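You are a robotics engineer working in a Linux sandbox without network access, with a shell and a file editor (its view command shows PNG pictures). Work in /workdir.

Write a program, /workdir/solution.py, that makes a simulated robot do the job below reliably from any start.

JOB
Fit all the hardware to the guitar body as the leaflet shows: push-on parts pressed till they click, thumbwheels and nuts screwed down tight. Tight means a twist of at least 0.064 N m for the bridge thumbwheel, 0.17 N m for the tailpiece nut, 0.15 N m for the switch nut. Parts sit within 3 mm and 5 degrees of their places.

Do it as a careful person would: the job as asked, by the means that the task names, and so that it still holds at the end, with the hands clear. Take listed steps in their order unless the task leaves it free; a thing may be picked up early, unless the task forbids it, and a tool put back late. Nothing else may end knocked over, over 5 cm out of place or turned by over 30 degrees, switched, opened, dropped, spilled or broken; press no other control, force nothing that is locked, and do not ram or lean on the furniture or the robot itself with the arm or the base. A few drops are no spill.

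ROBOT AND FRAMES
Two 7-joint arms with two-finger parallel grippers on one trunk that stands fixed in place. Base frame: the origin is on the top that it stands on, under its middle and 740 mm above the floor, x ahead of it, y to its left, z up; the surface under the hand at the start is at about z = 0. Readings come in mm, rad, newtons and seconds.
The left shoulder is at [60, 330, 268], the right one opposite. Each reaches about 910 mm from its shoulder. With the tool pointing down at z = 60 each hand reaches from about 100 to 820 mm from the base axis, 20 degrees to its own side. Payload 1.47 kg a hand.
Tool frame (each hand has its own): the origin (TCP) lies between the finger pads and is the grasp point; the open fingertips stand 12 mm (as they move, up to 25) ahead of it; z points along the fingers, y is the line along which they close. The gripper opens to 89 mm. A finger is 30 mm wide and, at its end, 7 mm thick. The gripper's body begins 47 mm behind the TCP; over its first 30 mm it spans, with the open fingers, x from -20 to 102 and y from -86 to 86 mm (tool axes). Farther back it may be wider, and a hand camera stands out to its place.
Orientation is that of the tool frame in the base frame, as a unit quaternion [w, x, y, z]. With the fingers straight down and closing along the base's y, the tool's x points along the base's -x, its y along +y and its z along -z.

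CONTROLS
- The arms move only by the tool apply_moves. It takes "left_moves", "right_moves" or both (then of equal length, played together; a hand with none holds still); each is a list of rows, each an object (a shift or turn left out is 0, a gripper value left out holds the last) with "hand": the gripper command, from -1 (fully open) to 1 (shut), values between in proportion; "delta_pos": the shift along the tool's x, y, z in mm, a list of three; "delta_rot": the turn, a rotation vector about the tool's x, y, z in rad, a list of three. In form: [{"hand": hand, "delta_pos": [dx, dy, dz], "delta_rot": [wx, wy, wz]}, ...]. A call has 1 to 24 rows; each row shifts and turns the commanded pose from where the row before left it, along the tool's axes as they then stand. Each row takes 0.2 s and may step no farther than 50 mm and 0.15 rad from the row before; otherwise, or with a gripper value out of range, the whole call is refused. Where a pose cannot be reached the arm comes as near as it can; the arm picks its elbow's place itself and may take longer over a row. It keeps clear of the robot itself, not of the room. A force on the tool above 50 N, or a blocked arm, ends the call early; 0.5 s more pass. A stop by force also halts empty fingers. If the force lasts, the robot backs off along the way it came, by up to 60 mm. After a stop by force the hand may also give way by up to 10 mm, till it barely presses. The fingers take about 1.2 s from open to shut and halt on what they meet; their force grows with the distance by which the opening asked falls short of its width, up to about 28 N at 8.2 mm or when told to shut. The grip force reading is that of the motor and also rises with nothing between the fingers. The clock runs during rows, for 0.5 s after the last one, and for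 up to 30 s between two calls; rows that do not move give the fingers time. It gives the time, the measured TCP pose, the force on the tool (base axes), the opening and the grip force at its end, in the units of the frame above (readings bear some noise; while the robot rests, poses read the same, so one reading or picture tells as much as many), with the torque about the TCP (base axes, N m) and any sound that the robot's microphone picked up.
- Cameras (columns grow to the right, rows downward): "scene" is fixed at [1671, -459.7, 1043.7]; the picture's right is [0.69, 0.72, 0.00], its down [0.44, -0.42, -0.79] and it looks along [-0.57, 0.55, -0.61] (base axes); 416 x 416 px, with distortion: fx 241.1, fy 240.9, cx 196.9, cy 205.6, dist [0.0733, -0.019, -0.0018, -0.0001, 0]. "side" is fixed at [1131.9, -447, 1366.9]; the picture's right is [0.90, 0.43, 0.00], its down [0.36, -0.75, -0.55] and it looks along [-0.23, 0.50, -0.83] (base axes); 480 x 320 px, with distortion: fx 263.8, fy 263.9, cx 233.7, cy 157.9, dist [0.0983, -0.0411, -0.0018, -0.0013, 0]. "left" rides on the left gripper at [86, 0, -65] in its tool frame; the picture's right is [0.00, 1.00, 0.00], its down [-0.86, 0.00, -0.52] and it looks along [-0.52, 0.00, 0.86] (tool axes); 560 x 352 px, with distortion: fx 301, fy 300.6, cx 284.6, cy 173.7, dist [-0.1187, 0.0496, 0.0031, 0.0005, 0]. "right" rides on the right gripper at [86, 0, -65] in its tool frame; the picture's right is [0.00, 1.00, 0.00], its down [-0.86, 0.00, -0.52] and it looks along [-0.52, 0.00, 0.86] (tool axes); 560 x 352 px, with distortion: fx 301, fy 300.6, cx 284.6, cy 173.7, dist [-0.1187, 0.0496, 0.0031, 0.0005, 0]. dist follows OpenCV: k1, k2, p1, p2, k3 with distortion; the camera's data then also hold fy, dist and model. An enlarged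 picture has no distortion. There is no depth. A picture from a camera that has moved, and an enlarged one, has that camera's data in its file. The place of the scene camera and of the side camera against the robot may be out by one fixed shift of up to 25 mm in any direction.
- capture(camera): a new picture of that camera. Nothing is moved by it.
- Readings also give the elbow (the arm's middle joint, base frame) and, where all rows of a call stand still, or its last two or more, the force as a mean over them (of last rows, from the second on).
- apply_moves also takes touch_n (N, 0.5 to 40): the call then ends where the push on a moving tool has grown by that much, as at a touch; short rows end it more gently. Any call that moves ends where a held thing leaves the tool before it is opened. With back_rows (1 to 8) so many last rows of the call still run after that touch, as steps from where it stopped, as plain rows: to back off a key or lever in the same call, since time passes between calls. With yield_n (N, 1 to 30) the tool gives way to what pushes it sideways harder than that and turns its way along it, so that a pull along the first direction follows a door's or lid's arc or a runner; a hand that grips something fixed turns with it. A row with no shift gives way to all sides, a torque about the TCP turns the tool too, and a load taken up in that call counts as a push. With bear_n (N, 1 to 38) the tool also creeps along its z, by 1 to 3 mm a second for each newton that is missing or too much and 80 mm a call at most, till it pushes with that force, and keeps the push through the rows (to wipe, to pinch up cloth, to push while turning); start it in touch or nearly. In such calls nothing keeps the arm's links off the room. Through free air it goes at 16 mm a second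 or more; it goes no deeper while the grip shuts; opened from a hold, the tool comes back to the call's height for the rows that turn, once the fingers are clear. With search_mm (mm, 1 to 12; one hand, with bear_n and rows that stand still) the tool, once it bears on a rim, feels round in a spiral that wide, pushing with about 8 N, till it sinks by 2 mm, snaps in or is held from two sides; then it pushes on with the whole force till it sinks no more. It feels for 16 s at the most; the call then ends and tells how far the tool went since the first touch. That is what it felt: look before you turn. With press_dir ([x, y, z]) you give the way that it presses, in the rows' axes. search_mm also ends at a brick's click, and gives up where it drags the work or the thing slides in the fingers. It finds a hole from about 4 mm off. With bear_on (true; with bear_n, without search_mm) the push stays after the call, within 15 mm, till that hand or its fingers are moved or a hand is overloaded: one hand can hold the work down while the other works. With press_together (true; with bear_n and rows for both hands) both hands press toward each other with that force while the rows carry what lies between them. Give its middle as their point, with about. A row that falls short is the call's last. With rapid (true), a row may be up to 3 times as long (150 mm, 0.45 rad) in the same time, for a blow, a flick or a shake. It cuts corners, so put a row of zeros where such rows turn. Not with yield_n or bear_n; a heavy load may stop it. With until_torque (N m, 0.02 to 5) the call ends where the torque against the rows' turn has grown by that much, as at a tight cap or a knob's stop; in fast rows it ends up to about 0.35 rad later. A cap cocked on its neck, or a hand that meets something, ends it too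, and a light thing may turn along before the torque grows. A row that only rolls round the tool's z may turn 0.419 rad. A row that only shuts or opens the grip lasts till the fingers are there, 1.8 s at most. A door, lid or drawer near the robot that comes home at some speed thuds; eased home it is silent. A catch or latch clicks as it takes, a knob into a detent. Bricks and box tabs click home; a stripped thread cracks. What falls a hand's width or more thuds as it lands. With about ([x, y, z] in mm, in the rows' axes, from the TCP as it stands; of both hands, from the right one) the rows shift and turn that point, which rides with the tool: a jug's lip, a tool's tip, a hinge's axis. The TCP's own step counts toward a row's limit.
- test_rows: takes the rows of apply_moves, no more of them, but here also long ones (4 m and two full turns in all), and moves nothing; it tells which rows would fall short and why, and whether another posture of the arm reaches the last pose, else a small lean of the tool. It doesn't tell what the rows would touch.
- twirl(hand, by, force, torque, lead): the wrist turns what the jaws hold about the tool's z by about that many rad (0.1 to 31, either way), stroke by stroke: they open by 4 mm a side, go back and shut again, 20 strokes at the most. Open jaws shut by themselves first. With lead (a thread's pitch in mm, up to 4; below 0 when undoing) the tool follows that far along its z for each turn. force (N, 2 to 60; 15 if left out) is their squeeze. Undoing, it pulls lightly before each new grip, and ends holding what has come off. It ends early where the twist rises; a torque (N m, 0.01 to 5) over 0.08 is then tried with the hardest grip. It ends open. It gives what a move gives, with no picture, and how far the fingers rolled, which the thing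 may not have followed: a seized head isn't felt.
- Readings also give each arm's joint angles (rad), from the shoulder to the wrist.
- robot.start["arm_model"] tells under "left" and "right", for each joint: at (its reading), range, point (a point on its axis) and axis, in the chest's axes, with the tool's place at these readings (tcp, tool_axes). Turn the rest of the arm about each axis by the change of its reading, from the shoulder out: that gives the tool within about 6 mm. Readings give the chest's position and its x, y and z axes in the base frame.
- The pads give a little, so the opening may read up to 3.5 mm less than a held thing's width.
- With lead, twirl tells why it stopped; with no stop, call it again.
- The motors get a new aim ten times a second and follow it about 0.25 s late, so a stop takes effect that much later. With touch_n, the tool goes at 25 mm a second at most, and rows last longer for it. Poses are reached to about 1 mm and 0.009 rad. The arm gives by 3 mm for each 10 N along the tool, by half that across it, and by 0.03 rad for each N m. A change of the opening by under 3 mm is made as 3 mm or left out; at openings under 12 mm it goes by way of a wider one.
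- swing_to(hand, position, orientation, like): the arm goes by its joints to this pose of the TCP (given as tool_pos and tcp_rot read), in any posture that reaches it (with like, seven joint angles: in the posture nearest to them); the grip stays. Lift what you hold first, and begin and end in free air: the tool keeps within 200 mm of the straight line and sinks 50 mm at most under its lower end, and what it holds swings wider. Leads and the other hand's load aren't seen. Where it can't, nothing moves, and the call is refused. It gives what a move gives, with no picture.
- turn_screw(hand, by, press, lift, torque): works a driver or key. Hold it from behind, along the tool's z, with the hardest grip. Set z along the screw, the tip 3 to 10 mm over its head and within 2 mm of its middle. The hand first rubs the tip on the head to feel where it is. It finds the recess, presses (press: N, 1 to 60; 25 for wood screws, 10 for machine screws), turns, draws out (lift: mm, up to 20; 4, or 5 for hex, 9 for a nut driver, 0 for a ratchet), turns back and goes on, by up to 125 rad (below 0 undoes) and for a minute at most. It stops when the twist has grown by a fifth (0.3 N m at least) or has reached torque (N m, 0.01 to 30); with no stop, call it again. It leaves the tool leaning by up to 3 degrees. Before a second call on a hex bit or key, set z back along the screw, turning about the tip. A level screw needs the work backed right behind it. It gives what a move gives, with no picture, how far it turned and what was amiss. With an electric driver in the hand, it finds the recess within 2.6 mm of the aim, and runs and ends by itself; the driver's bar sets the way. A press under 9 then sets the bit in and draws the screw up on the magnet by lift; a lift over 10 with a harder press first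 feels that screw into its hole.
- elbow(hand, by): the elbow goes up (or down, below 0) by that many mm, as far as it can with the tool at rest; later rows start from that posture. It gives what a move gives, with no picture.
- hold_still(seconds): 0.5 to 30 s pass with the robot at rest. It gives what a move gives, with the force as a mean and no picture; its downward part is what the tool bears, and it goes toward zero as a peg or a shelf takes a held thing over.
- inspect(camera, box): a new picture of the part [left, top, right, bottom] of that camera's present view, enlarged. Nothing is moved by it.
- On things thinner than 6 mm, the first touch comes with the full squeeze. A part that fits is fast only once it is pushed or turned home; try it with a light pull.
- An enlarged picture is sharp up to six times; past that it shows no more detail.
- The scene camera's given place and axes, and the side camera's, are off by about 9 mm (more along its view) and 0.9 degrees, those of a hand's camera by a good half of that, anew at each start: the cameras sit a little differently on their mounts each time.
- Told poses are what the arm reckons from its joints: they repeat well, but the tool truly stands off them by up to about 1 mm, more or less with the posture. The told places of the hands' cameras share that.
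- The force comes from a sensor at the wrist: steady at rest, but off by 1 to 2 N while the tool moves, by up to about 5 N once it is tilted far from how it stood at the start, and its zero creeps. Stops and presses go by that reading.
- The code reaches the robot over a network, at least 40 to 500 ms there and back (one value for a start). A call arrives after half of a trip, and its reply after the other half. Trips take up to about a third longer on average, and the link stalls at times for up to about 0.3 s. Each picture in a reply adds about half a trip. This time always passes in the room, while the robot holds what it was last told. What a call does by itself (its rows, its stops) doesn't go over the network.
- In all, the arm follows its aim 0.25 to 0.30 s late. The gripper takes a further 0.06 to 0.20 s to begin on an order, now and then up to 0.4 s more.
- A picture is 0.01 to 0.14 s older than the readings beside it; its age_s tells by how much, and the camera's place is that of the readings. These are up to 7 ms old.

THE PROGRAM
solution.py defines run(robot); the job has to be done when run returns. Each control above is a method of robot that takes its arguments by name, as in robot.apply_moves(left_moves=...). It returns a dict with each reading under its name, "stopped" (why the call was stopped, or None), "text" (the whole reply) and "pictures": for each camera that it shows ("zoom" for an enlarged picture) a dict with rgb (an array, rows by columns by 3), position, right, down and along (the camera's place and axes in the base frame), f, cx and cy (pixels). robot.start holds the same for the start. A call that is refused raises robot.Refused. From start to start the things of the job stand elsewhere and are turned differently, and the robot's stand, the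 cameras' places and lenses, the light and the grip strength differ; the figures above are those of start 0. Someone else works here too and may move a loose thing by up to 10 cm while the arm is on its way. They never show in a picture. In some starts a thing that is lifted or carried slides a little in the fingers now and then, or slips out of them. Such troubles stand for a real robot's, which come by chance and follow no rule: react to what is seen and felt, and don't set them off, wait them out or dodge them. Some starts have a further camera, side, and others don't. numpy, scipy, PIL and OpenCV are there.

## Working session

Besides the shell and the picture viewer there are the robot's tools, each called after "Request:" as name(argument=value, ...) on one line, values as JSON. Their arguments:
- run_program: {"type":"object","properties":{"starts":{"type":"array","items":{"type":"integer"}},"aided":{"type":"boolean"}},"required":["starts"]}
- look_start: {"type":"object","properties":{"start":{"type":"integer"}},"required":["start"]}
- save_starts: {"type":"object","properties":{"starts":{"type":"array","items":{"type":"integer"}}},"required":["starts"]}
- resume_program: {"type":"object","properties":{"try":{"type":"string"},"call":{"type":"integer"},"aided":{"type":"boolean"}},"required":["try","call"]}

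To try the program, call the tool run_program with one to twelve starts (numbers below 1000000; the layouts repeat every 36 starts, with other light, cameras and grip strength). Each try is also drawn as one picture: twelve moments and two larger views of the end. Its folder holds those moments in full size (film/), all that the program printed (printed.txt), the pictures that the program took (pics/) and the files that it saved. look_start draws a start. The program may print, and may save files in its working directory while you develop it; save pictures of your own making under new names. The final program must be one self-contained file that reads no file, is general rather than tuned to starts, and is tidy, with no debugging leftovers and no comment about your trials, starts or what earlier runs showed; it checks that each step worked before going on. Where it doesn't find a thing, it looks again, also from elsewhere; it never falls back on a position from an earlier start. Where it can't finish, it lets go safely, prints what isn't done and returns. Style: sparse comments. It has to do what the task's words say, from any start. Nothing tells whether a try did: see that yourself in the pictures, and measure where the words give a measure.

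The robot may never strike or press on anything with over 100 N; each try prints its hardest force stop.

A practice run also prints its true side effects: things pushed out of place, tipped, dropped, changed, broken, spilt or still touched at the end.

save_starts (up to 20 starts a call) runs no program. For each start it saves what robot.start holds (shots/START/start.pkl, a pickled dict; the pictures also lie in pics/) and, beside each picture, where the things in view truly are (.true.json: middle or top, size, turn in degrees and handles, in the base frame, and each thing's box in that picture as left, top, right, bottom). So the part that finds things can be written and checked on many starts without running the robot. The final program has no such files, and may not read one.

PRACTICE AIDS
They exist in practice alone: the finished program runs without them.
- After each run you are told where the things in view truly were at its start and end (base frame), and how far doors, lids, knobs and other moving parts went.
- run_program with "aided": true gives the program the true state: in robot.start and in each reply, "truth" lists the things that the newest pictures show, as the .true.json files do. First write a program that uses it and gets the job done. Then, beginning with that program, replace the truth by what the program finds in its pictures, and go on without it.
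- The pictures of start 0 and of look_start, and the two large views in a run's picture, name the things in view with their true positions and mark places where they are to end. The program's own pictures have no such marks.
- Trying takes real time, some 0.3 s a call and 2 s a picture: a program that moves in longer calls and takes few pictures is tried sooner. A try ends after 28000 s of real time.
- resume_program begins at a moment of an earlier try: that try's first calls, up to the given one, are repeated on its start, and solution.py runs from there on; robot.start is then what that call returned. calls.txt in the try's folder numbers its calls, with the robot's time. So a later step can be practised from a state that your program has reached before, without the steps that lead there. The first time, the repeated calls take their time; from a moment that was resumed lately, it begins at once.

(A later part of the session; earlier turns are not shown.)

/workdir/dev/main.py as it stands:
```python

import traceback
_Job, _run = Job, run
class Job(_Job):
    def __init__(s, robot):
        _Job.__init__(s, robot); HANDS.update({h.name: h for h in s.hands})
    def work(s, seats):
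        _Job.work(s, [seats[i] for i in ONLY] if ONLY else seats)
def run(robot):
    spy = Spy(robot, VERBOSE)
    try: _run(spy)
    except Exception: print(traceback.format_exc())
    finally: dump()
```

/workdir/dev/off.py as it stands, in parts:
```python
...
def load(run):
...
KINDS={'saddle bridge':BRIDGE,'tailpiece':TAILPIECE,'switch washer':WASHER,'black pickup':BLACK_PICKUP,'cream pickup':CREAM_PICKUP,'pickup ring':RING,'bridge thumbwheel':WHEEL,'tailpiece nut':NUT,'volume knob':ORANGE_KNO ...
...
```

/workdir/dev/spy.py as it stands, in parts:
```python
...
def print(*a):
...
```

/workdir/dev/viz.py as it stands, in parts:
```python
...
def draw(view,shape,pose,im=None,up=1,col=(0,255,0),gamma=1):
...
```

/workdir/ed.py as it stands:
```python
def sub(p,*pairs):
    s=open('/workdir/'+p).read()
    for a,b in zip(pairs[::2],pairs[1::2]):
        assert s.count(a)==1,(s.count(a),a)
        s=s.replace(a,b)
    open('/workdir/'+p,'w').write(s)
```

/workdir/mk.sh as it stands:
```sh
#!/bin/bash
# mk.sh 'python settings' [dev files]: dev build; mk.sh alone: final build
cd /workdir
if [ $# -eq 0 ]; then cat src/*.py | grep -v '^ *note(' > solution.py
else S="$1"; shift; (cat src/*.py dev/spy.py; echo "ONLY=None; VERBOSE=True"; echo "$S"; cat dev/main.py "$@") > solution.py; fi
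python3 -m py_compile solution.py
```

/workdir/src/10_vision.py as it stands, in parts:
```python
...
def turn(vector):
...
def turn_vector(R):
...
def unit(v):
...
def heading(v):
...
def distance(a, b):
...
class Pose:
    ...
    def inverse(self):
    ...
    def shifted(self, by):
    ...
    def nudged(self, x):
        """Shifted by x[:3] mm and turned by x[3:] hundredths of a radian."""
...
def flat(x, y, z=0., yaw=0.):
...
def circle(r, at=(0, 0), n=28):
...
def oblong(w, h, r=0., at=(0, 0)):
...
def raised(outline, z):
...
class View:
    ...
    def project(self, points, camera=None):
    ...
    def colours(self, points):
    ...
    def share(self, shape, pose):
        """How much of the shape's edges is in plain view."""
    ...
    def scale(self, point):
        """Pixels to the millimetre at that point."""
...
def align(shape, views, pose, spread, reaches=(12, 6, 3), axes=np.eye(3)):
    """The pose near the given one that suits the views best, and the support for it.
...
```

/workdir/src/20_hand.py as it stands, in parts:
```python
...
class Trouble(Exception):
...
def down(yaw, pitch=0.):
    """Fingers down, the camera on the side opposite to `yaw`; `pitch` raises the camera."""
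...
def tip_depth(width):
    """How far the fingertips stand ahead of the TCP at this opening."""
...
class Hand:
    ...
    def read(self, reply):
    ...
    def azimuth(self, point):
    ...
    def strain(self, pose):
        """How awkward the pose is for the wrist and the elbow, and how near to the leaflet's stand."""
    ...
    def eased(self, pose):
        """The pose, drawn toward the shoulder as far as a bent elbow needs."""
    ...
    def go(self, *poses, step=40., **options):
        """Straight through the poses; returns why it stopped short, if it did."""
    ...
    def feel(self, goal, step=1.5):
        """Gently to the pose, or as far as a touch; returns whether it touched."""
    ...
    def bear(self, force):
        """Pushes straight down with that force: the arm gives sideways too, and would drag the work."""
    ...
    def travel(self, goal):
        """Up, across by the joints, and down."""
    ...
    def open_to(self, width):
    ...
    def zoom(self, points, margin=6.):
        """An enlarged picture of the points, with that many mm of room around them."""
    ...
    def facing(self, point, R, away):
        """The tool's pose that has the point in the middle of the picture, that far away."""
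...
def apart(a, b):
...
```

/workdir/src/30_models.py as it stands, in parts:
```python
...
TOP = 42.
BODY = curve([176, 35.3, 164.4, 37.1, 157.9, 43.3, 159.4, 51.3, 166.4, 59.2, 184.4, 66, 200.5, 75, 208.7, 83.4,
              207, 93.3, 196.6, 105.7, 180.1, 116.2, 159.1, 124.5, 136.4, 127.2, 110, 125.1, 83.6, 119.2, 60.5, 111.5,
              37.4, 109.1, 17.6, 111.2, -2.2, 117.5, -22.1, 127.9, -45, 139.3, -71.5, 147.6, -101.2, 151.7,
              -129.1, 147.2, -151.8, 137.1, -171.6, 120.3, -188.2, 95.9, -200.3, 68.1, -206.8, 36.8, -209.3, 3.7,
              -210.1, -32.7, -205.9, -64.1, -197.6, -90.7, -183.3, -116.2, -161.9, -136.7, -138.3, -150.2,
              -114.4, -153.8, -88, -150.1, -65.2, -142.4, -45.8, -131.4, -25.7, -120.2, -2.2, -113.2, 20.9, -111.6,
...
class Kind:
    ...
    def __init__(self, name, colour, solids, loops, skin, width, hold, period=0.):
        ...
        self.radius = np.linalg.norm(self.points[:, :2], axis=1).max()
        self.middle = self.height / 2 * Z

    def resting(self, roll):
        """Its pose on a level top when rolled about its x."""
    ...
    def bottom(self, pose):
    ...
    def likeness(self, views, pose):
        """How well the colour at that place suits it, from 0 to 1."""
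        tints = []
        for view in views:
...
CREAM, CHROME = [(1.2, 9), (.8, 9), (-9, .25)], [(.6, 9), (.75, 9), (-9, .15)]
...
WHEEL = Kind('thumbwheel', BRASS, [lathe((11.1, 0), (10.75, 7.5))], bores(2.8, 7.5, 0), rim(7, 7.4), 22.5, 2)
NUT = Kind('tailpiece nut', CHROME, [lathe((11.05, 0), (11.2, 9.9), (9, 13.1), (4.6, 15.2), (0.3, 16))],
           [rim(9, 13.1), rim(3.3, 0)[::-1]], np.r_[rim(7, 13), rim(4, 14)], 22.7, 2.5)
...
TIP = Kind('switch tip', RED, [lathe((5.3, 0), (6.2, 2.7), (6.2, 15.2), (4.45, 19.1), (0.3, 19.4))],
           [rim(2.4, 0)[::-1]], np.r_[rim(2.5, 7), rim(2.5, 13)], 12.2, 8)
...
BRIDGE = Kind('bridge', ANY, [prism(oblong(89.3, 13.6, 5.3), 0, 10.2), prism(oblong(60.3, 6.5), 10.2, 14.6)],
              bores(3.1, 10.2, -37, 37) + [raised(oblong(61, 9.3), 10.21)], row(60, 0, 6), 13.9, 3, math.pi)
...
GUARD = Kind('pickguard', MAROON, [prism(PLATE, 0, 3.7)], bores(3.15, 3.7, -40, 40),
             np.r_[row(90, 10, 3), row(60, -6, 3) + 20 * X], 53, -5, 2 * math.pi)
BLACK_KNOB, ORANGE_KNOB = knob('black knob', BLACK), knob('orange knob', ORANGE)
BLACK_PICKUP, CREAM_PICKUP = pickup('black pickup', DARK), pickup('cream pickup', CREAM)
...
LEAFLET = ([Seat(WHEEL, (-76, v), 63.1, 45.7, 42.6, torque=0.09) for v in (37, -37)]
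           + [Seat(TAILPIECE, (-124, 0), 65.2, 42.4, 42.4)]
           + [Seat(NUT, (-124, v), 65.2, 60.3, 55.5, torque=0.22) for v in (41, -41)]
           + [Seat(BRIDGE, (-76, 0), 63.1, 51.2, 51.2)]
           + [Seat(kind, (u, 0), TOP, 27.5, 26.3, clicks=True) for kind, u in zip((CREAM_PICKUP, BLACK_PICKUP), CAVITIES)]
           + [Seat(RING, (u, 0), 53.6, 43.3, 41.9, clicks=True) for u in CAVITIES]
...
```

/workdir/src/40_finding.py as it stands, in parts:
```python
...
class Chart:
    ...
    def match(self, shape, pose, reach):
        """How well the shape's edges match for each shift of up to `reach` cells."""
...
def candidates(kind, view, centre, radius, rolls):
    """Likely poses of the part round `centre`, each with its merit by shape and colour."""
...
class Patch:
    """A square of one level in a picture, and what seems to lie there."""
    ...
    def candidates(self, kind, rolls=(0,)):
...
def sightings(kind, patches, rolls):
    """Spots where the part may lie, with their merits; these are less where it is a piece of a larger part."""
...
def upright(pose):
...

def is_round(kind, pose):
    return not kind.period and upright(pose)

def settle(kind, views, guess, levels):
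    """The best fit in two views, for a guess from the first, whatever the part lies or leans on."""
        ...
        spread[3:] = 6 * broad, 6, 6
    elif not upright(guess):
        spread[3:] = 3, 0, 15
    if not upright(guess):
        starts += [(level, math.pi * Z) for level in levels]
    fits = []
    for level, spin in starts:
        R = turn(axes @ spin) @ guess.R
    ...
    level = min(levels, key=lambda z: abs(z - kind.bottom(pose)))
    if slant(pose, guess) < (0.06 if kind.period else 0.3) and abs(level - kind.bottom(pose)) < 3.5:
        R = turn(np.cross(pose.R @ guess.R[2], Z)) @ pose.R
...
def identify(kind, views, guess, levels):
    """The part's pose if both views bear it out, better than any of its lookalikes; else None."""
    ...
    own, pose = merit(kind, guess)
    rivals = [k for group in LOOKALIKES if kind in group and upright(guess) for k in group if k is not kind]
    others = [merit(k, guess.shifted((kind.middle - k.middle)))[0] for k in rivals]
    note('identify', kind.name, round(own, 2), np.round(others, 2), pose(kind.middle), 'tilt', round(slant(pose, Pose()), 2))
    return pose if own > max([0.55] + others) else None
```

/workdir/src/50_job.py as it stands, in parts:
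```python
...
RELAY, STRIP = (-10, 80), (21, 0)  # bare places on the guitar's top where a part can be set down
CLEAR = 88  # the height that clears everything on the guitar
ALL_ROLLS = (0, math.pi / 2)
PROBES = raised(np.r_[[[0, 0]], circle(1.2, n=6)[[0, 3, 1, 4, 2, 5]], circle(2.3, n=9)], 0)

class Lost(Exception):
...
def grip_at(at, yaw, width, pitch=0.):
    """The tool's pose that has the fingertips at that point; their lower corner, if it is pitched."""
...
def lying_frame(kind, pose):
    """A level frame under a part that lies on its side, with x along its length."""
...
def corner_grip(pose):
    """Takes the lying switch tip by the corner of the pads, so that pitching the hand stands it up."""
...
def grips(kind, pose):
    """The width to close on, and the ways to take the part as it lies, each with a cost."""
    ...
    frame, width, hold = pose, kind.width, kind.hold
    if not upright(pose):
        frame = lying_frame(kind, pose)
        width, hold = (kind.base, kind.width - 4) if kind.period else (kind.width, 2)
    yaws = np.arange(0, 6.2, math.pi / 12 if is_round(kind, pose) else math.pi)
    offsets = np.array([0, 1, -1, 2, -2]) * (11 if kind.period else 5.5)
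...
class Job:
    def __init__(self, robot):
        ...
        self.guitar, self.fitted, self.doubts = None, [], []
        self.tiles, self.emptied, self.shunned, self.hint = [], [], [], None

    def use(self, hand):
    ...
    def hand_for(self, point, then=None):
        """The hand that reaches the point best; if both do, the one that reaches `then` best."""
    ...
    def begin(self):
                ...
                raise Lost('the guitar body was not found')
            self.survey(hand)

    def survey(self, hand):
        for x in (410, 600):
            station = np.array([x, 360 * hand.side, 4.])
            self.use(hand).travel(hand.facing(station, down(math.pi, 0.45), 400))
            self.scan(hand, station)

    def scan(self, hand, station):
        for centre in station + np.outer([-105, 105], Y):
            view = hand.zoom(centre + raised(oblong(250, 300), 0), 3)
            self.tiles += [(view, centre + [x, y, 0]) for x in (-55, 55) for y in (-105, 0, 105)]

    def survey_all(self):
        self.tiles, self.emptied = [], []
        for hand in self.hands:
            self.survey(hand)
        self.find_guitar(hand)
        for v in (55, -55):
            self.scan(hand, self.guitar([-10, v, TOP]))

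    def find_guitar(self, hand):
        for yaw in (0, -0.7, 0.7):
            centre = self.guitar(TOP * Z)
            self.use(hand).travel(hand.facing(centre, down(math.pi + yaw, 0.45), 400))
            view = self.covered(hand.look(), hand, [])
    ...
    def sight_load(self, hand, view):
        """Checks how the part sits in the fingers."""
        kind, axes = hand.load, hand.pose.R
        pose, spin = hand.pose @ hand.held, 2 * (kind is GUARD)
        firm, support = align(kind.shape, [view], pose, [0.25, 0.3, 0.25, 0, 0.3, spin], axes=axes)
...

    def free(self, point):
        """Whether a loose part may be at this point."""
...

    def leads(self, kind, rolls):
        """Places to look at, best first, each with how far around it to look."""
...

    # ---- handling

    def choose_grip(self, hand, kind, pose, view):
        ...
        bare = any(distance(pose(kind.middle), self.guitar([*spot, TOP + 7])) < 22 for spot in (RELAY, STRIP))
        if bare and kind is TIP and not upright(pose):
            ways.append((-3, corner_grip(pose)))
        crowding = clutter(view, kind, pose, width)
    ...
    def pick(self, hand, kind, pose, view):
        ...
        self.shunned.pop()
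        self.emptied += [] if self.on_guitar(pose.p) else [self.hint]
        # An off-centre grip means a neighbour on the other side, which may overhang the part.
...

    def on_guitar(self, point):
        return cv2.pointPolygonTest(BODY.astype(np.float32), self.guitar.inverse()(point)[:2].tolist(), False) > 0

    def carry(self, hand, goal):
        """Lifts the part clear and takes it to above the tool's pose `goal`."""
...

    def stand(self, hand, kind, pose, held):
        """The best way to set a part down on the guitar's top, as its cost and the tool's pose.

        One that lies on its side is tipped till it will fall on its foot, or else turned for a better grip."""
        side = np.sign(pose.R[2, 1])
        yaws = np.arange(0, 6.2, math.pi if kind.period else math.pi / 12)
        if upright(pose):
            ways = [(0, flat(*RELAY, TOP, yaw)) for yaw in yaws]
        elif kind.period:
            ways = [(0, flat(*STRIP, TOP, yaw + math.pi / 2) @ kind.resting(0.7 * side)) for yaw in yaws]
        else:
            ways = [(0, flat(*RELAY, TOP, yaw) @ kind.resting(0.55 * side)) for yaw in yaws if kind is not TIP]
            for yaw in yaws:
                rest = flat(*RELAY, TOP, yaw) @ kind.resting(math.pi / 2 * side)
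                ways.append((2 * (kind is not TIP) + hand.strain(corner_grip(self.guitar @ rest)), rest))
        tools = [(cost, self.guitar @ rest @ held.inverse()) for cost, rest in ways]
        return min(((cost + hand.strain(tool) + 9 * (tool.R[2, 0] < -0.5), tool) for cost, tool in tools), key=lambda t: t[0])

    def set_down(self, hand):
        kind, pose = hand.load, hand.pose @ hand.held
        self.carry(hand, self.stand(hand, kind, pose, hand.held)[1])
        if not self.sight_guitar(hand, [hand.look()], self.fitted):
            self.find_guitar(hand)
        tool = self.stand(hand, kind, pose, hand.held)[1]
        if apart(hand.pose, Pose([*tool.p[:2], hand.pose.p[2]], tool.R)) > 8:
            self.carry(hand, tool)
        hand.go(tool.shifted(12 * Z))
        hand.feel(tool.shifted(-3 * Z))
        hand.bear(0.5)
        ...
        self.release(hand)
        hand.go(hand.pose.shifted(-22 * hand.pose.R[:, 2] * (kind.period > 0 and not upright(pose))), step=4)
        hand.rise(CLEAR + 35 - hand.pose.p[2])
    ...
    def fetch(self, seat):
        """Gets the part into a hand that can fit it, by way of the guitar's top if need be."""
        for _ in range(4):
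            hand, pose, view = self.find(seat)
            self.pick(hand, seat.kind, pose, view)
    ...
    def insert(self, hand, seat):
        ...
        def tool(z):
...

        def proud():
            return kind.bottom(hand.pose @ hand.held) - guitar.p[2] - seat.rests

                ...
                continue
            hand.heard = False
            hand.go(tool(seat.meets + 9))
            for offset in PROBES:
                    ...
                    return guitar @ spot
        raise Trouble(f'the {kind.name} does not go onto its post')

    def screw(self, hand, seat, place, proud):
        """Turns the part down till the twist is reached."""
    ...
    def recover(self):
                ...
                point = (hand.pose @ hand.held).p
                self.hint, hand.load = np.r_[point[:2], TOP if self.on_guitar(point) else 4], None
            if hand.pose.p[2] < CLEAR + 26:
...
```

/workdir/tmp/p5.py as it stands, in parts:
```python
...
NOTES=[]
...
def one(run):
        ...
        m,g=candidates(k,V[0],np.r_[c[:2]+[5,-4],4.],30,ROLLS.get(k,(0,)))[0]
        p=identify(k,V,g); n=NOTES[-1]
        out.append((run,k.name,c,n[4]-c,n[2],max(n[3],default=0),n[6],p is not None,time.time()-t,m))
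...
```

```bash
cd /workdir; export OMP_NUM_THREADS=1 OPENBLAS_NUM_THREADS=1; python3 - <<'E'
s=open('src/50_job.py').read()
def between(a,b,new):
    global s
    i=s.index(a); j=s.index(b,i); s=s[:i]+new+s[j:]
def rep(a,b):
    global s
    assert s.count(a)==1,(a,s.count(a)); s=s.replace(a,b)
rep("self.tiles, self.emptied, self.shunned, self.hint = [], [], [], None","self.patches, self.emptied, self.doubted, self.shunned, self.hint = [], [], [], [], None")
between("            self.survey(hand)\n\n    def survey","    def find_guitar",'''            for x in (410, 600):
                self.patches += self.scan(hand, [x, 360 * hand.side, 4])

    def scan(self, hand, station, pitch=0.45):
        """The patches in two pictures round the station."""
        station, patches = np.array(station, float), []
        self.use(hand).travel(hand.facing(station, down(math.pi, pitch), 400))
        for centre in station + np.outer([-105, 105], Y):
            view = self.covered(hand.zoom(centre + raised(oblong(250, 300), 0), 3), hand, self.fitted)
            for spot in (centre[:2] + [x, y] for x in (-55, 55) for y in (-105, 0, 105)):
                levels = self.levels([*spot, 0], 50)
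                patches += [Patch(view, np.r_[spot, z]) for z in (8, TOP) if z in levels]
        return patches

    def survey(self, shift, pitch):
        self.find_guitar(self.hands[0])
        self.patches, self.emptied = [], []
        for y, hand in zip((0, -360, 360), (self.hands[0], *self.hands)):
            for x in (410, 610):
                self.patches += self.scan(hand, [x + shift, y + 2 * shift, 4], pitch)

''')
between("        kind, axes = hand.load, hand.pose.R\n","    def free(",'''        kind, axes = hand.load, turn((heading(hand.pose.R[:, 1]) - math.pi / 2) * Z)
        pose, spin = hand.pose @ hand.held, 2 * (kind is GUARD)

        def best(starts, spread, reaches):
            return max((align(kind.shape, [view], pose.nudged(np.r_[axes @ [x, 0, z], axes @ [0, pitch, 0]]),
                              spread, reaches, axes) for x, z, pitch in starts), key=lambda f: f[1])

        sunk, support = best([(0, 0, 0), (0, -5, 0)], [0.25, 1, 4, 0, 0.3, spin], (12, 6, 3))
        swung, better = best([(x, z, pitch) for x, z in ((0, 0), (0, -5), (5, 0), (-5, 0)) for pitch in (0, 20, -20)],
                             [4, 1, 4, 0, 8, spin], (20, 10, 5, 3))
        note('held', *[x for q, s in ((sunk, support), (swung, better)) for x in ((q.p - pose.p) @ hand.pose.R, round(turn_vector(q.R @ pose.R.T) @ hand.pose.R[:, 1], 2), round(s, 2))])
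        moved = apart(swung, sunk) > 3 and better > support + (0.05 if kind.period else 0.12)
        hand.held = hand.pose.inverse() @ (swung if moved else sunk)
        if max(support, better) < 0.4:
            raise Trouble(f'the {kind.name} does not sit well in the fingers')

    def inside(self, point):
        """How far the point is within the guitar's outline."""
        return cv2.pointPolygonTest(BODY.astype(np.float32), self.guitar.inverse()(point)[:2].tolist(), True)

    def levels(self, point, margin):
        """The heights at which something may lie near the point."""
        inside = self.inside(point)
        return BENCH_LEVELS * (inside < margin) + GUITAR_LEVELS * (inside > -margin)

''')
between("    def leads(","    # ---- handling",'''    def leads(self, kind):
        """Places to look at, the likeliest first, with the ways that the part may lie there."""
        hint, self.hint = self.hint, None
        if hint is not None:
            yield hint, ALL_ROLLS
            yield from self.ranked(kind, self.scan(self.hand_for(hint), hint), ALL_ROLLS, [], 3)
        yield from self.ranked(kind, self.patches, ALL_ROLLS if kind in (TIP, BRIDGE) else (0,), self.emptied, 6)
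        for shift, pitch in ((10, 0.45), (-15, 0.25)):
            self.survey(shift, pitch)
            yield from self.ranked(kind, self.patches, ALL_ROLLS, [], 8)

    def ranked(self, kind, patches, rolls, passed, count):
        def near(spot, others):
            return sum(distance(spot[:2], other[:2]) < 15 for other in others)

        doubted, chosen = [spot for other, spot in self.doubted if other is kind], []
        found = [(merit - 0.15 * near(spot, doubted), spot) for merit, spot in sightings(kind, patches, rolls)]
        for merit, spot in sorted(found, key=lambda f: -f[0]):
            if merit > 0.33 and len(chosen) < count and self.free(spot) and not near(spot, passed + chosen):
                chosen.append(spot)
                note('lead', kind.name, spot, round(merit, 2))
                yield spot, rolls

    def find(self, seat):
        for spot, rolls in self.leads(seat.kind):
            found = self.examine(seat, spot, rolls)
            if found:
                return found
            self.doubted.append((seat.kind, spot))
        raise Lost(f'no loose {seat.kind.name} is to be seen')

    def examine(self, seat, spot, rolls):
        """Looks at the spot from above and from a slant; gives the hand, the part's pose and the view from above."""
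        kind, hand = seat.kind, self.hand_for(spot, self.guitar(seat.pose.p))
        hand.travel(hand.facing(spot, down(hand.azimuth(spot) + math.pi, 0.45), 260 + 1.2 * max(0, 420 - spot[0])))
        above = hand.zoom(spot + raised(circle(kind.radius + 40), 0), 0)
        masked = self.covered(copy.copy(above), hand, self.fitted)
        guesses = [(merit, pose) for merit, pose in candidates(kind, masked, spot, 25, rolls) if self.free(pose.p)]
        note('above', [(round(m, 2), p(kind.middle).round()) for m, p in guesses[:3]])
        for merit, guess in guesses[:2]:
            if merit < max(0.3, guesses[0][0] - 0.15):
                break
            middle = guess(kind.middle)
            width, grip = self.choose_grip(hand, kind, guess, above)
            hand.open_to(width + 10)
            hand.travel(hand.eased(Pose([*middle[:2], CLEAR + 26], down(heading(grip.R[:, 1]) - math.pi / 2))))
            slanted = self.covered(hand.zoom(middle + raised(circle(kind.radius + 15), 0), 0), hand, self.fitted)
            pose = identify(kind, [masked, slanted], guess, self.levels(middle, 20))
            if pose:
                return hand, pose, above

''')
rep("[] if self.on_guitar(pose.p) else [self.hint]","[self.hint] * (self.inside(pose.p) < 0)")
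between("    def on_guitar(","    def carry(","")
rep("TOP if self.on_guitar(point) else 4","TOP if self.inside(point) > 0 else 4")
between("        def proud():\n","        for _ in range(4):\n            self.carry(hand, tool(CLEAR))","")
between("            hand.heard = False\n            hand.go(tool(seat.meets + 9))","        raise Trouble(f'the {kind.name} does not go onto",'''            if self.probe(hand, seat, tool(0), guitar.p[2]):
                return guitar @ spot
''')
rep("    def screw(self",'''    def probe(self, hand, seat, base, level):
        """Feels round till the part sinks onto its post; the tool's pose `base` would put it at the guitar's `level`."""
        def height():
            return seat.kind.bottom(hand.pose @ hand.held) - level

        def lower(offset):
            hand.go(hand.pose.shifted(max(0, top + 2 - height()) * Z), base.shifted(offset + (top + 3) * Z))
            hand.feel(base.shifted(offset + (seat.home - 2) * Z))
            note('probe', offset[:2], 'off', ((hand.pose.p - base.p) @ turn(heading(hand.pose.R[:, 1]) * Z - math.pi / 2 * Z))[:2] * [-1, 1], 'proud', round(height() - seat.rests, 1))

        top, goal, hand.heard = seat.meets, seat.rests + 2, False
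        hand.go(base.shifted((top + 9) * Z))
        if top - seat.rests < 6:  # it sinks so little that the post's top has to be felt first
            lower(4 * base.R[:, 1])
            hand.bear(0)
            top, goal = max(top, height()), height() - 1.5
        for offset in PROBES:
            lower(offset)
            before = math.inf
            while goal - 0.5 < height() < before - 1 and not hand.heard:
                before = height()
                hand.bear(6)
                if goal - 0.5 < height() < before - 1:
                    hand.bear(0)
                    hand.feel(hand.pose.shifted((seat.home - 2 - height()) * Z))
                note('  eased', round(height() - seat.rests, 1))
            hand.bear(0)
            if abs(hand.width - hand.span) > 4:
                raise Trouble(f'the {seat.kind.name} slipped from the fingers')
            if height() < goal or hand.heard:
                return True
        return False

    def screw(self''')
open('src/50_job.py','w').write(s)
E
sed -i 's/p=identify(k,V,g)/p=identify(k,V,g,BENCH_LEVELS)/' tmp/p5.py; python3 tmp/p5.py
cat > tmp/f1.py <<'E'
exec(open('/workdir/dev/off.py').read())
import re
NAMES={k.name:k for k in KINDS.values()}; NOTES=[]
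def note(*a): NOTES.append(a)
for run in ('021_start0','021_start27','021_start4'):
    P={p['n']:p for p in load(run)}; out=[]
    for line in open(f'/workdir/runs/{run}/out.txt'):
        m=re.match(r'#(\d+) guitar \[(.*?)\] (\S+)',line)
        if m: g=flat(*np.array(m[2].split(),float),math.radians(float(m[3])))
        m=re.match(r'#(\d+) identify (.*?) ([\d.]+) \[.*?\] \[(.*?)\] tilt ([\d.]+)',line)
        if m and float(m[3])<.55:
            n=int(m[1]); k=NAMES[m[2]]; c=np.array(m[4].split(),float); V=[view(P[max(q for q in P if q<n)]),view(P[n])]
            on=cv2.pointPolygonTest(BODY.astype(np.float32), g.inverse()(c)[:2].tolist(), True)>0
            C=candidates(k,V[0],np.r_[c[:2],42 if on else 8],25,(0,math.pi/2))
            for mm,gs in C[:2]:
                identify(k,V,gs,GUITAR_LEVELS if on else BENCH_LEVELS); a=NOTES[-1]
                if a[2]>.47 and a[2]>max(a[3],default=0): out.append((n,k.name,round(mm,2),a[2],a[4].round().tolist(),a[6]))
    print(run,out)
E
python3 tmp/f1.py
```

```text
bridge         7 7 err [ 0.17  0.41 -0.49] [1.08 1.07 0.98] merit 0.64 margin 0.35 lead 0.67 tilt [0.0, 0.09, 0.18, 1.57] t=0.26
tailpiece      7 7 err [ 0.72 -0.59 -0.35] [1.3  1.31 0.35] merit 0.83 margin 0.53 lead 0.87 tilt [0.0, 0.0, 0.0, 0.0] t=0.23
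switch washer  7 7 err [ 0.05 -0.55  0.  ] [0.88 1.12 0.  ] merit 0.88 margin 0.88 lead 0.91 tilt [0.0, 0.0, 0.0, 0.0] t=0.03
black pickup   7 7 err [ 0.02 -0.22 -0.35] [1.13 1.58 0.35] merit 0.8 margin 0.36 lead 0.81 tilt [0.0, 0.0, 0.0, 0.18] t=0.35
cream pickup   7 7 err [-0.02 -0.47 -0.35] [0.74 1.85 0.35] merit 0.79 margin 0.35 lead 0.82 tilt [0.0, 0.0, 0.0, 0.0] t=0.35
pickup ring    14 14 err [ 0.18 -0.44 -0.08] [1.36 2.31 0.55] merit 0.89 margin 0.89 lead 0.83 tilt [0.0, 0.0, 0.0, 0.22] t=0.16
thumbwheel     14 14 err [ 0.1  -0.66 -0.25] [0.82 1.54 0.25] merit 0.7 margin 0.40 lead 0.76 tilt [0.0, 0.0, 0.0, 0.0] t=0.12
tailpiece nut  14 14 err [-0.09 -0.47  0.  ] [0.77 1.11 0.  ] merit 0.64 margin 0.15 lead 0.64 tilt [0.0, 0.0, 0.0, 0.0] t=0.12
orange knob    14 14 err [ 0.41 -0.78  0.5 ] [1.04 2.03 0.5 ] merit 0.71 margin 0.32 lead 0.79 tilt [0.0, 0.0, 0.0, 0.0] t=0.12
black knob     14 14 err [ 0.29 -0.81  0.5 ] [1.08 1.9  0.5 ] merit 0.71 margin 0.32 lead 0.80 tilt [0.0, 0.0, 0.0, 0.0] t=0.12
switch nut     6 6 err [-0.11 -0.26 -1.05] [0.9  1.19 1.05] merit 0.78 margin 0.27 lead 0.86 tilt [0.0, 0.0, 0.0, 0.0] t=0.11
switch tip     10 10 err [ 0.17 -0.24  0.15] [2.97 1.95 0.3 ] merit 0.61 margin 0.61 lead 0.72 tilt [1.57, 1.57, 1.57, 1.57] t=0.05
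021_start0 [(258, 'tailpiece nut', 0.51, 0.49, [641.0, -333.0, 31.0], 0.0), (330, 'tailpiece nut', 0.5, 0.49, [641.0, -333.0, 30.0], 0.0)]
021_start27 [(96, 'thumbwheel', 0.72, 0.53, [633.0, -338.0, 4.0], 0.0), (110, 'thumbwheel', 0.7, 0.5, [648.0, -334.0, 4.0], 0.0), (163, 'thumbwheel', 0.75, 0.51, [656.0, -334.0, 4.0], 0.0), (190, 'thumbwheel', 0.53, 0.49, [394.0, -402.0, 23.0], 1.56), (205, 'thumbwheel', 0.54, 0.49, [393.0, -392.0, 19.0], 1.57), (234, 'thumbwheel', 0.54, 0.5, [392.0, -417.0, 19.0], 1.57), (241, 'thumbwheel', 0.55, 0.48, [443.0, -420.0, 11.0], 1.57), (313, 'thumbwheel', 0.53, 0.48, [393.0, -400.0, 19.0], 1.57), (320, 'thumbwheel', 0.71, 0.55, [449.0, -529.0, 4.0], 1.6), (320, 'thumbwheel', 0.63, 0.52, [457.0, -514.0, 11.0], 1.57), (350, 'thumbwheel', 0.66, 0.48, [669.0, -382.0, 4.0], 0.0), (377, 'thumbwheel', 0.5, 0.48, [394.0, -395.0, 23.0], 1.56), (384, 'thumbwheel', 0.49, 0.49, [393.0, -400.0, 19.0], 1.57)]
021_start4 [(244, 'tailpiece nut', 0.51, 0.49, [647.0, -261.0, 31.0], 0.0)]
```

```bash
cd /workdir; export OMP_NUM_THREADS=1 OPENBLAS_NUM_THREADS=1; ./pic.py 021_start0 3 0.9 297-312; cat > tmp/f2.py <<'E'
exec(open('/workdir/dev/off.py').read())
def note(*a): print(*a)
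P={p['n']:p for p in load('021_start0')}; N=[n for n in P if 297<n<=312]; print(N)
g=flat(537.5,-35.4,0,math.radians(92.5))
V=[view(P[n]) for n in N[:2]]
for v in V: v.covers+=[(g@s.pose,s.kind.planes,1.5) for s in LEAFLET[:3]]
for mm,gs in candidates(NUT,V[0],np.r_[g(LEAFLET[3].pose.p)[:2],42],40,(0,math.pi/2)): print(round(mm,2),gs(NUT.middle),NUT.likeness(V[:1],gs)); identify(NUT,V,gs,GUITAR_LEVELS)
E
python3 tmp/f2.py
```

```text
[301, 305, 308, 312]
0.47 [ 523.72 -188.61   64.19] 1.0
identify tailpiece nut 0.35 [0.53 0.4  0.57 0.31 0.36] [ 524.59 -192.03   50.  ] tilt 0.0
0.46 [ 525.77 -186.59   44.39] 0.9527720191392339
identify tailpiece nut 0.26 [] [ 524.62 -185.27   53.2 ] tilt 1.57
0.23 [ 471.46 -148.33   54.4 ] 1.0
identify tailpiece nut 0.14 [] [ 471.37 -149.46   53.2 ] tilt 1.57
0.08 [ 477.74 -123.41   50.73] 1.0
identify tailpiece nut 0.05 [] [ 479.88 -124.18   53.2 ] tilt 1.57
```

View /workdir/tmp/a.png

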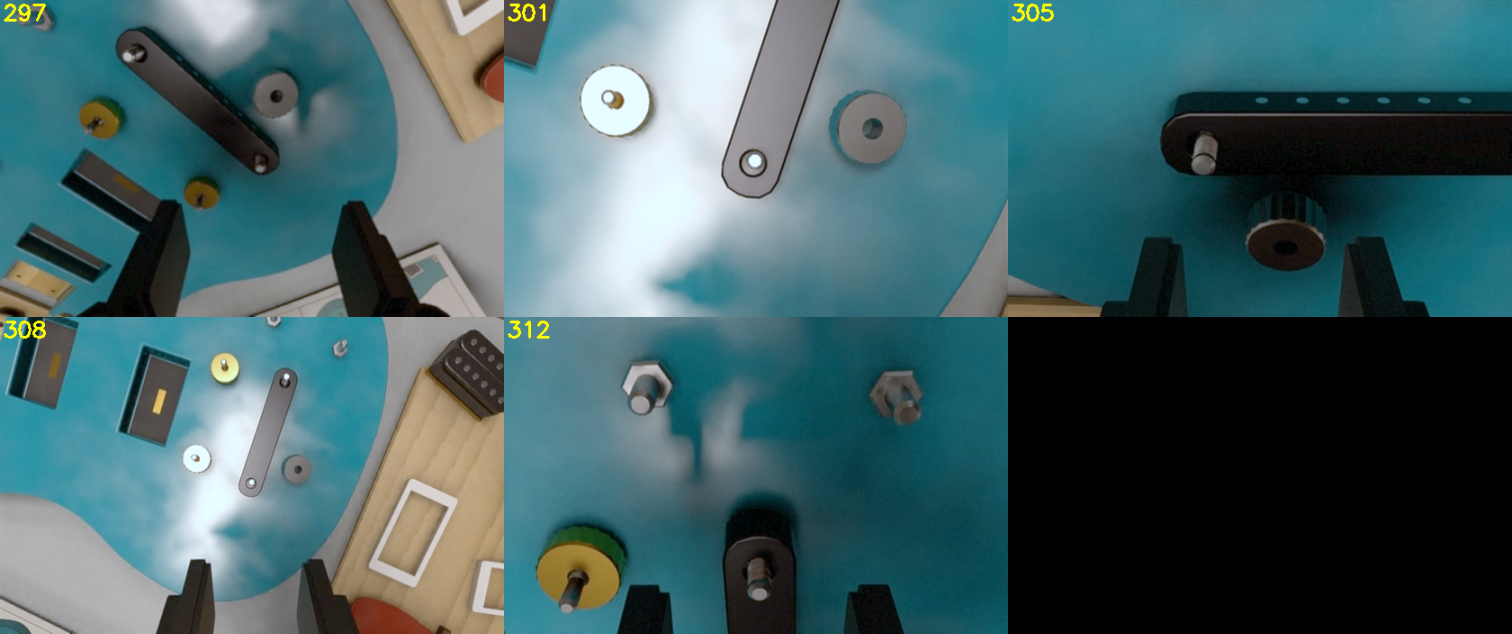

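```bash
cd /workdir; export OMP_NUM_THREADS=1 OPENBLAS_NUM_THREADS=1; python3 - <<'E'
from ed import sub
sub('src/30_models.py',
"        self.middle = self.height / 2 * Z\n","        self.middle = self.height / 2 * Z\n        self.rolls = (0, math.pi / 2) + (math.pi,) * (name in ('tailpiece nut', 'black knob', 'orange knob', 'switch tip'))\n")
sub('src/40_finding.py',
"""def is_round(kind, pose):
    return not kind.period and upright(pose)""","""def lying(pose):
    return abs(pose.R[2, 2]) < 0.8


def is_round(kind, pose):
    return not kind.period and not lying(pose)""",
"    elif not upright(guess):","    elif lying(guess):","    if not upright(guess):\n        starts","    if lying(guess):\n        starts",
"""if kind in group and upright(guess) for k in group if k is not kind]
    others = [merit(k, guess.shifted((kind.middle - k.middle)))[0] for k in rivals]""",
"""if kind in group and not lying(guess) for k in group if k is not kind]
    others = [merit(k, flat(*guess(kind.middle) - k.middle, heading(guess.R[:, 0])))[0] for k in rivals]""",
"max([0.55] + others)","max([0.56] + others)")
sub('src/50_job.py',
"ALL_ROLLS = (0, math.pi / 2)\n","",
"""    if not upright(pose):
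        frame = lying_frame(kind, pose)
        width, hold = (kind.base, kind.width - 4) if kind.period else (kind.width, 2)
""","""    if lying(pose):
        frame = lying_frame(kind, pose)
        width, hold = (kind.base, kind.width - 4) if kind.period else (kind.width, 2)
    elif not upright(pose):
        frame, hold = flat(*pose.p[:2], kind.bottom(pose)), kind.height / 2 - 2
""",
"yield hint, ALL_ROLLS","yield hint, kind.rolls","hint), ALL_ROLLS, [], 3)","hint), kind.rolls, [], 3)",
"ALL_ROLLS if kind in (TIP, BRIDGE) else (0,)","kind.rolls[:2] if kind in (TIP, BRIDGE) else (0,)","self.patches, ALL_ROLLS, [], 8","self.patches, kind.rolls, [], 8",
"kind is TIP and not upright(pose):\n            ways.append","kind is TIP and lying(pose):\n            ways.append",
"""        elif kind.period:
            ways = [(0, flat(*STRIP""","""        elif not lying(pose):
            held = Pose(held.p, turn(math.pi / 2 * Z))
            ways = [(0, flat(*RELAY, TOP, yaw) @ kind.resting(roll)) for yaw in yaws for roll in (1.95, -1.95)]
        elif kind.period:
            ways = [(0, flat(*STRIP""",
"""        tools = [(cost, self.guitar @ rest @ held.inverse()) for cost, rest in ways]
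        return min(((cost + hand.strain(tool) + 9 * (tool.R[2, 0] < -0.5), tool) for cost, tool in tools), key=lambda t: t[0])
""","""        tips = raised(oblong(31, 1), tip_depth(kind.width))
        tools = [(cost, self.guitar @ rest @ held.inverse()) for cost, rest in ways]
        return min(((cost + hand.strain(tool) + 9 * (tool.R[2, 0] < -0.5) + max(0, TOP - tool(tips)[:, 2].min()) / 5, tool)
                    for cost, tool in tools), key=lambda t: t[0])
""",
"One that lies on its side is tipped till it will fall on its foot, or else turned for a better grip.","One on its head is tipped onto its side; one on its side till it will fall on its foot, or else\n        turned for a better grip.",
"(kind.period > 0 and not upright(pose))","(kind.period > 0 and lying(pose))")
E
sed -i 's/(0,math.pi\/2)/NUT.rolls/' tmp/f2.py; python3 tmp/f2.py; cat >> dev/spy.py <<'E'
E
./mk.sh ''
```

```text
[301, 305, 308, 312]
0.79 [ 525.2  -192.66   36.49] 1.0
identify tailpiece nut 0.38 [0.53 0.38 0.57 0.31 0.33] [ 525.45 -193.24   34.  ] tilt 3.14
0.47 [ 523.72 -188.61   64.19] 1.0
identify tailpiece nut 0.35 [0.53 0.4  0.57 0.31 0.36] [ 524.59 -192.03   50.  ] tilt 0.0
0.46 [ 525.77 -186.59   44.39] 0.9527720191392339
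identify tailpiece nut 0.26 [] [ 524.62 -185.27   53.2 ] tilt 1.57
0.23 [ 471.46 -148.33   54.4 ] 1.0
identify tailpiece nut 0.14 [] [ 471.37 -149.46   53.2 ] tilt 1.57
0.08 [ 477.74 -123.41   50.73] 1.0
identify tailpiece nut 0.05 [] [ 479.88 -124.18   53.2 ] tilt 1.57
```

```bash
cd /workdir; export OMP_NUM_THREADS=1 OPENBLAS_NUM_THREADS=1; cat >> tmp/f2.py <<'E'
gs=candidates(NUT,V[0],np.r_[g(LEAFLET[3].pose.p)[:2],42],40,NUT.rolls)[0][1]
ims=[]
for lv in ((42,),(26,)):
    p,s=settle(NUT,V,gs,lv); print(lv,p(NUT.middle),s,[NUT.likeness([v],p) for v in V],[v.share(NUT.shape,p) for v in V],[align(NUT.shape,[v],p,[2,2,0,0,0,0])[1] for v in V])
    for v in V:
        im=draw(v,NUT.shape,p,up=3,gamma=.5); c=(v.project(p(NUT.middle))*3).astype(int); r=int(v.scale(p.p)*3*19)
        ims.append(cv2.resize(cv2.copyMakeBorder(im,r,r,r,r,0)[c[1]:c[1]+2*r,c[0]:c[0]+2*r],(360,360),interpolation=cv2.INTER_AREA))
mont(ims,'tmp/a.png',4,1)
E
python3 tmp/f2.py | tail -2
```

```text
(42,) [ 524.3  -191.42   45.43] 0.5167784561419849 [1.0, 0.00255126713488224] [np.float64(1.0), np.float64(0.9607843137254902)] [0.6337543101686967, 0.37265080893391983]
(26,) [ 525.45 -193.24   34.  ] 0.5235091848106993 [1.0, 3.648616172442008e-05] [np.float64(1.0), np.float64(0.7972027972027972)] [0.7854753404270269, 0.23863816621273748]
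```

View /workdir/tmp/a.png

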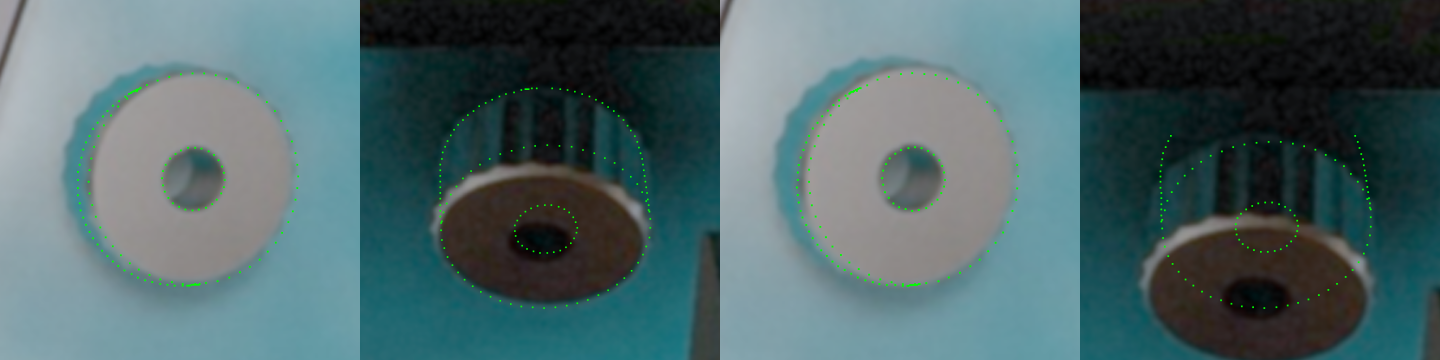

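```bash
cd /workdir; export OMP_NUM_THREADS=1 OPENBLAS_NUM_THREADS=1; python3 - <<'E'
from ed import sub
s=open('src/30_models.py').read()
i=s.index('        tints = []'); j=s.index('\n\ndef rim')
s=s[:i]+'''        def seen_in(view):
            r, g, b = view.colours(pose(self.skin)).T + 4
            tint = np.array([np.median(r + g + b) / 3 / view.grey, np.percentile(g / r, 25), np.median((g - b) / r)])
            return math.exp(-(((tint - tint.clip(*np.transpose(self.colour))) / [0.15, 0.07, 0.08]) ** 2).sum())

        # Glare and reflections spoil single views; but glare also makes black look like cream.
        return (np.mean if self.colour is CREAM else max)([seen_in(view) for view in views])
'''+s[j:]
open('src/30_models.py','w').write(s)
sub('src/40_finding.py',
"""        spread[3:] = 3, 0, 15
""","""        spread[3:] = 3, 0, 15
    elif not upright(guess):
        starts += [(level, lean) for level in levels for lean in raised(circle(0.27, n=5), 0)]
        spread[3:] = 10, 10, 0
""",
"< (0.06 if kind.period else 0.3) and","< (0.3 if lying(guess) and not kind.period else 0.06) and")
sub('src/50_job.py',
"""    elif not upright(pose):
        frame, hold = flat(*pose.p[:2], kind.bottom(pose)), kind.height / 2 - 2
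""","""    elif not upright(pose):
        frames = [flat(*pose(kind.middle)[:2], kind.bottom(pose), yaw) for yaw in np.arange(0, 6.2, math.pi / 6)]
        return width, [(0, frame @ grip_at([-19, 0, 1], 0, width, -0.3)) for frame in frames]
""",
"""            held = Pose(held.p, turn(math.pi / 2 * Z))
            ways = [(0, flat(*RELAY, TOP, yaw) @ kind.resting(roll)) for yaw in yaws for roll in (1.95, -1.95)]
""","""            axis = unit(held.R[:, 2] * [1, 0, 1])
            held = Pose(held(kind.middle) - axis * kind.height / 2, np.c_[Y, np.cross(axis, Y), axis])
            ways = [(2 * abs(roll), flat(*RELAY, TOP, yaw) @ kind.resting(roll))
                    for yaw in yaws for roll in (1.8, 2, -1.8, -2)]
""",
"9 * (tool.R[2, 0] < -0.5)","9 * (not -0.5 < tool.R[2, 0] < 0.89)")
E
python3 tmp/f2.py | head -3;  python3 tmp/p5.py | cut -c1-20,65-120; python3 tmp/f1.py | sed 's/np.float64//g' | cut -c1-700
```

```text
[301, 305, 308, 312]
0.79 [ 525.2  -192.66   36.49] 1.0
identify tailpiece nut 0.72 [0.53 0.38 0.57 0.31 0.33] [ 524.48 -189.25   48.1 ] tilt 2.89
bridge         7 7 et 0.64 margin 0.32 lead 0.67 tilt [0.0, 0.09, 0.18, 1.57
tailpiece      7 7 et 0.83 margin 0.53 lead 0.87 tilt [0.0, 0.0, 0.0, 0.0] t
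switch washer  7 7 et 0.88 margin 0.88 lead 0.91 tilt [0.0, 0.0, 0.0, 0.0] t
black pickup   7 7 et 0.8 margin 0.35 lead 0.81 tilt [0.0, 0.0, 0.0, 0.18] t
cream pickup   7 7 et 0.79 margin 0.35 lead 0.82 tilt [0.0, 0.0, 0.0, 0.0] t
pickup ring    14 14rit 0.89 margin 0.89 lead 0.83 tilt [0.0, 0.0, 0.0, 0.22
thumbwheel     14 14rit 0.7 margin 0.36 lead 0.76 tilt [0.0, 0.0, 0.0, 0.0] 
tailpiece nut  14 14rit 0.64 margin 0.15 lead 0.64 tilt [0.0, 0.0, 0.0, 0.0]
orange knob    14 14rit 0.71 margin 0.32 lead 0.79 tilt [0.0, 0.0, 0.0, 0.0]
black knob     14 14rit 0.71 margin 0.32 lead 0.80 tilt [0.0, 0.0, 0.0, 0.0]
switch nut     6 6 et 0.78 margin 0.27 lead 0.86 tilt [0.0, 0.0, 0.0, 0.0] t
switch tip     10 10rit 0.61 margin 0.61 lead 0.72 tilt [1.57, 1.57, 1.57, 1
021_start0 [(258, 'tailpiece nut', 0.51, 0.49, [641.0, -333.0, 31.0], 0.0), (312, 'tailpiece nut', 0.55, 0.49, [571.0, -172.0, 37.0], 1.57), (330, 'tailpiece nut', 0.5, 0.49, [641.0, -333.0, 30.0], 0.0)]
021_start27 [(96, 'thumbwheel', 0.72, 0.53, [633.0, -338.0, 4.0], 0.0), (110, 'thumbwheel', 0.7, 0.5, [648.0, -334.0, 4.0], 0.0), (110, 'thumbwheel', 0.64, 0.54, [642.0, -357.0, 11.0], 1.57), (163, 'thumbwheel', 0.75, 0.51, [656.0, -334.0, 4.0], 0.0), (190, 'thumbwheel', 0.53, 0.49, [394.0, -402.0, 23.0], 1.56), (205, 'thumbwheel', 0.54, 0.49, [393.0, -392.0, 19.0], 1.57), (205, 'thumbwheel', 0.52, 0.5, [392.0, -418.0, 19.0], 1.57), (234, 'thumbwheel', 0.54, 0.5, [392.0, -417.0, 19.0], 1.57), (241, 'thumbwheel', 0.55, 0.48, [443.0, -420.0, 11.0], 1.57), (313, 'thumbwheel', 0.53, 0.48, [393.0, -400.0, 19.0], 1.57), (313, 'thumbwheel', 0.53, 0.48, [392.0, -411.0, 19.0], 1.57), (320, 'thumbwhee
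021_start4 [(244, 'tailpiece nut', 0.51, 0.49, [647.0, -261.0, 31.0], 0.0)]
```

```bash
cd /workdir; export OMP_NUM_THREADS=1 OPENBLAS_NUM_THREADS=1; python3 - <<'E'
s=open('src/50_job.py').read()
i=s.index('    def stand(self'); j=s.index('    def set_down(')
s=s[:i]+'''    def stand(self, hand, kind, pose, held):
        """The best way to set a part down on the guitar's top, as its cost and the tool's pose.

        One on its head is tipped onto its side; one on its side till it will fall on its foot, or else
        turned for a better grip."""
        if kind.period:
            spot, yaw, roll = (STRIP, math.pi / 2, 0.7 * np.sign(pose.R[2, 1])) if lying(pose) else (RELAY, 0, 0)
            ways = [(0, self.guitar @ flat(*spot, TOP, yaw + half) @ kind.resting(roll)) for half in (0, math.pi)]
        else:
            axis = unit(held.R[:, 2] * [1, 0, 1])
            held = Pose(held(kind.middle) - axis * kind.height / 2, np.c_[Y, np.cross(axis, Y), axis])
            rolls = {0: 0, 0.55: 20 if kind is TIP else 0.5, math.pi / 2: 3, 1.8: 4, 2: 4.5}
            ways = [(cost, self.guitar @ flat(*RELAY, TOP, yaw) @ kind.resting(way * roll))
                    for roll, cost in rolls.items() for way in (1, -1) for yaw in np.arange(0, 6.2, math.pi / 12)]
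        tips, rated = raised(oblong(31, 1), tip_depth(kind.width)), []
        for cost, rest in ways:
            tool = rest @ held.inverse()
            if tool.R[2, 2] < 0 and -0.5 < tool.R[2, 0] < 0.89:
                cost += hand.strain(corner_grip(rest)) if kind is TIP and lying(rest) else 0
                rated.append((cost + hand.strain(tool) + max(0, TOP - tool(tips)[:, 2].min()) / 5, tool))
        return min(rated, key=lambda r: r[0], default=(99, None))

'''+s[j:]
s=s.replace('''        self.carry(hand, self.stand(hand, kind, pose, hand.held)[1])
''','''        tool = self.stand(hand, kind, pose, hand.held)[1]
        if not tool:
            raise Trouble(f'the {kind.name} cannot be set down as it is held')
        self.carry(hand, tool)
''')
open('src/50_job.py','w').write(s)
E
cat > tmp/s1.py <<'E'
exec(open('/workdir/dev/off.py').read())
h=Hand.__new__(Hand); h.shoulder=np.array([60,330,268.]); J=Job.__new__(Job); J.guitar=flat(520,0,0,1.57); J.shunned=[]
for kind,roll in ((NUT,0),(NUT,1.5708),(NUT,2.89),(BLACK_KNOB,3.14),(TIP,1.5708),(WHEEL,1.5708),(BRIDGE,1.5708),(BRIDGE,0),(GUARD,0),(CREAM_PICKUP,1.5708)):
    pose=flat(500,300,8,.4)@kind.resting(roll); w,ways=grips(kind,pose); t=time.time()
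    R=[(o+h.strain(g)+J.stand(h,kind,pose,g.inverse()@pose)[0],o,g) for o,g in ways[:: 1 if roll else 10]]; c,o,g=min(R,key=lambda r:r[0]); tool=J.stand(h,kind,pose,g.inverse()@pose)[1]; q=tool@g.inverse()@pose
    print(kind.name,roll,round(c,2),o,'tool',tool.R[2],'part',q.R[2,2].round(2),round(kind.bottom(q),1),round(time.time()-t,1))
E
python3 tmp/s1.py; ./mk.sh ''
```

```text
tailpiece nut 0 0.0 0.0 tool [ 0.  0. -1.] part 1.0 42.0 0.1
tailpiece nut 1.5708 0.86 0.15 tool [ 0.85  0.   -0.52] part 0.85 42.0 0.1
tailpiece nut 2.89 3.03 0 tool [ 0.88  0.   -0.48] part 0.0 42.0 0.1
black knob 3.14 4.02 0 tool [ 0.86  0.   -0.51] part -0.23 42.0 0.1
switch tip 1.5708 3.06 0.0 tool [ 0.  0. -1.] part 0.0 42.0 0.2
thumbwheel 1.5708 1.16 0.6 tool [ 0.85  0.   -0.52] part 0.85 42.0 0.1
bridge 1.5708 0.03 0.0 tool [ 0.    0.76 -0.64] part 0.76 42.0 0.0
bridge 0 2.6 0.0 tool [ 0.  0. -1.] part 1.0 42.0 0.0
pickguard 0 1.04 0 tool [ 0.3   0.   -0.96] part 1.0 42.0 0.0
cream pickup 1.5708 0.03 0.0 tool [ 0.    0.76 -0.64] part 0.76 42.0 0.0
```

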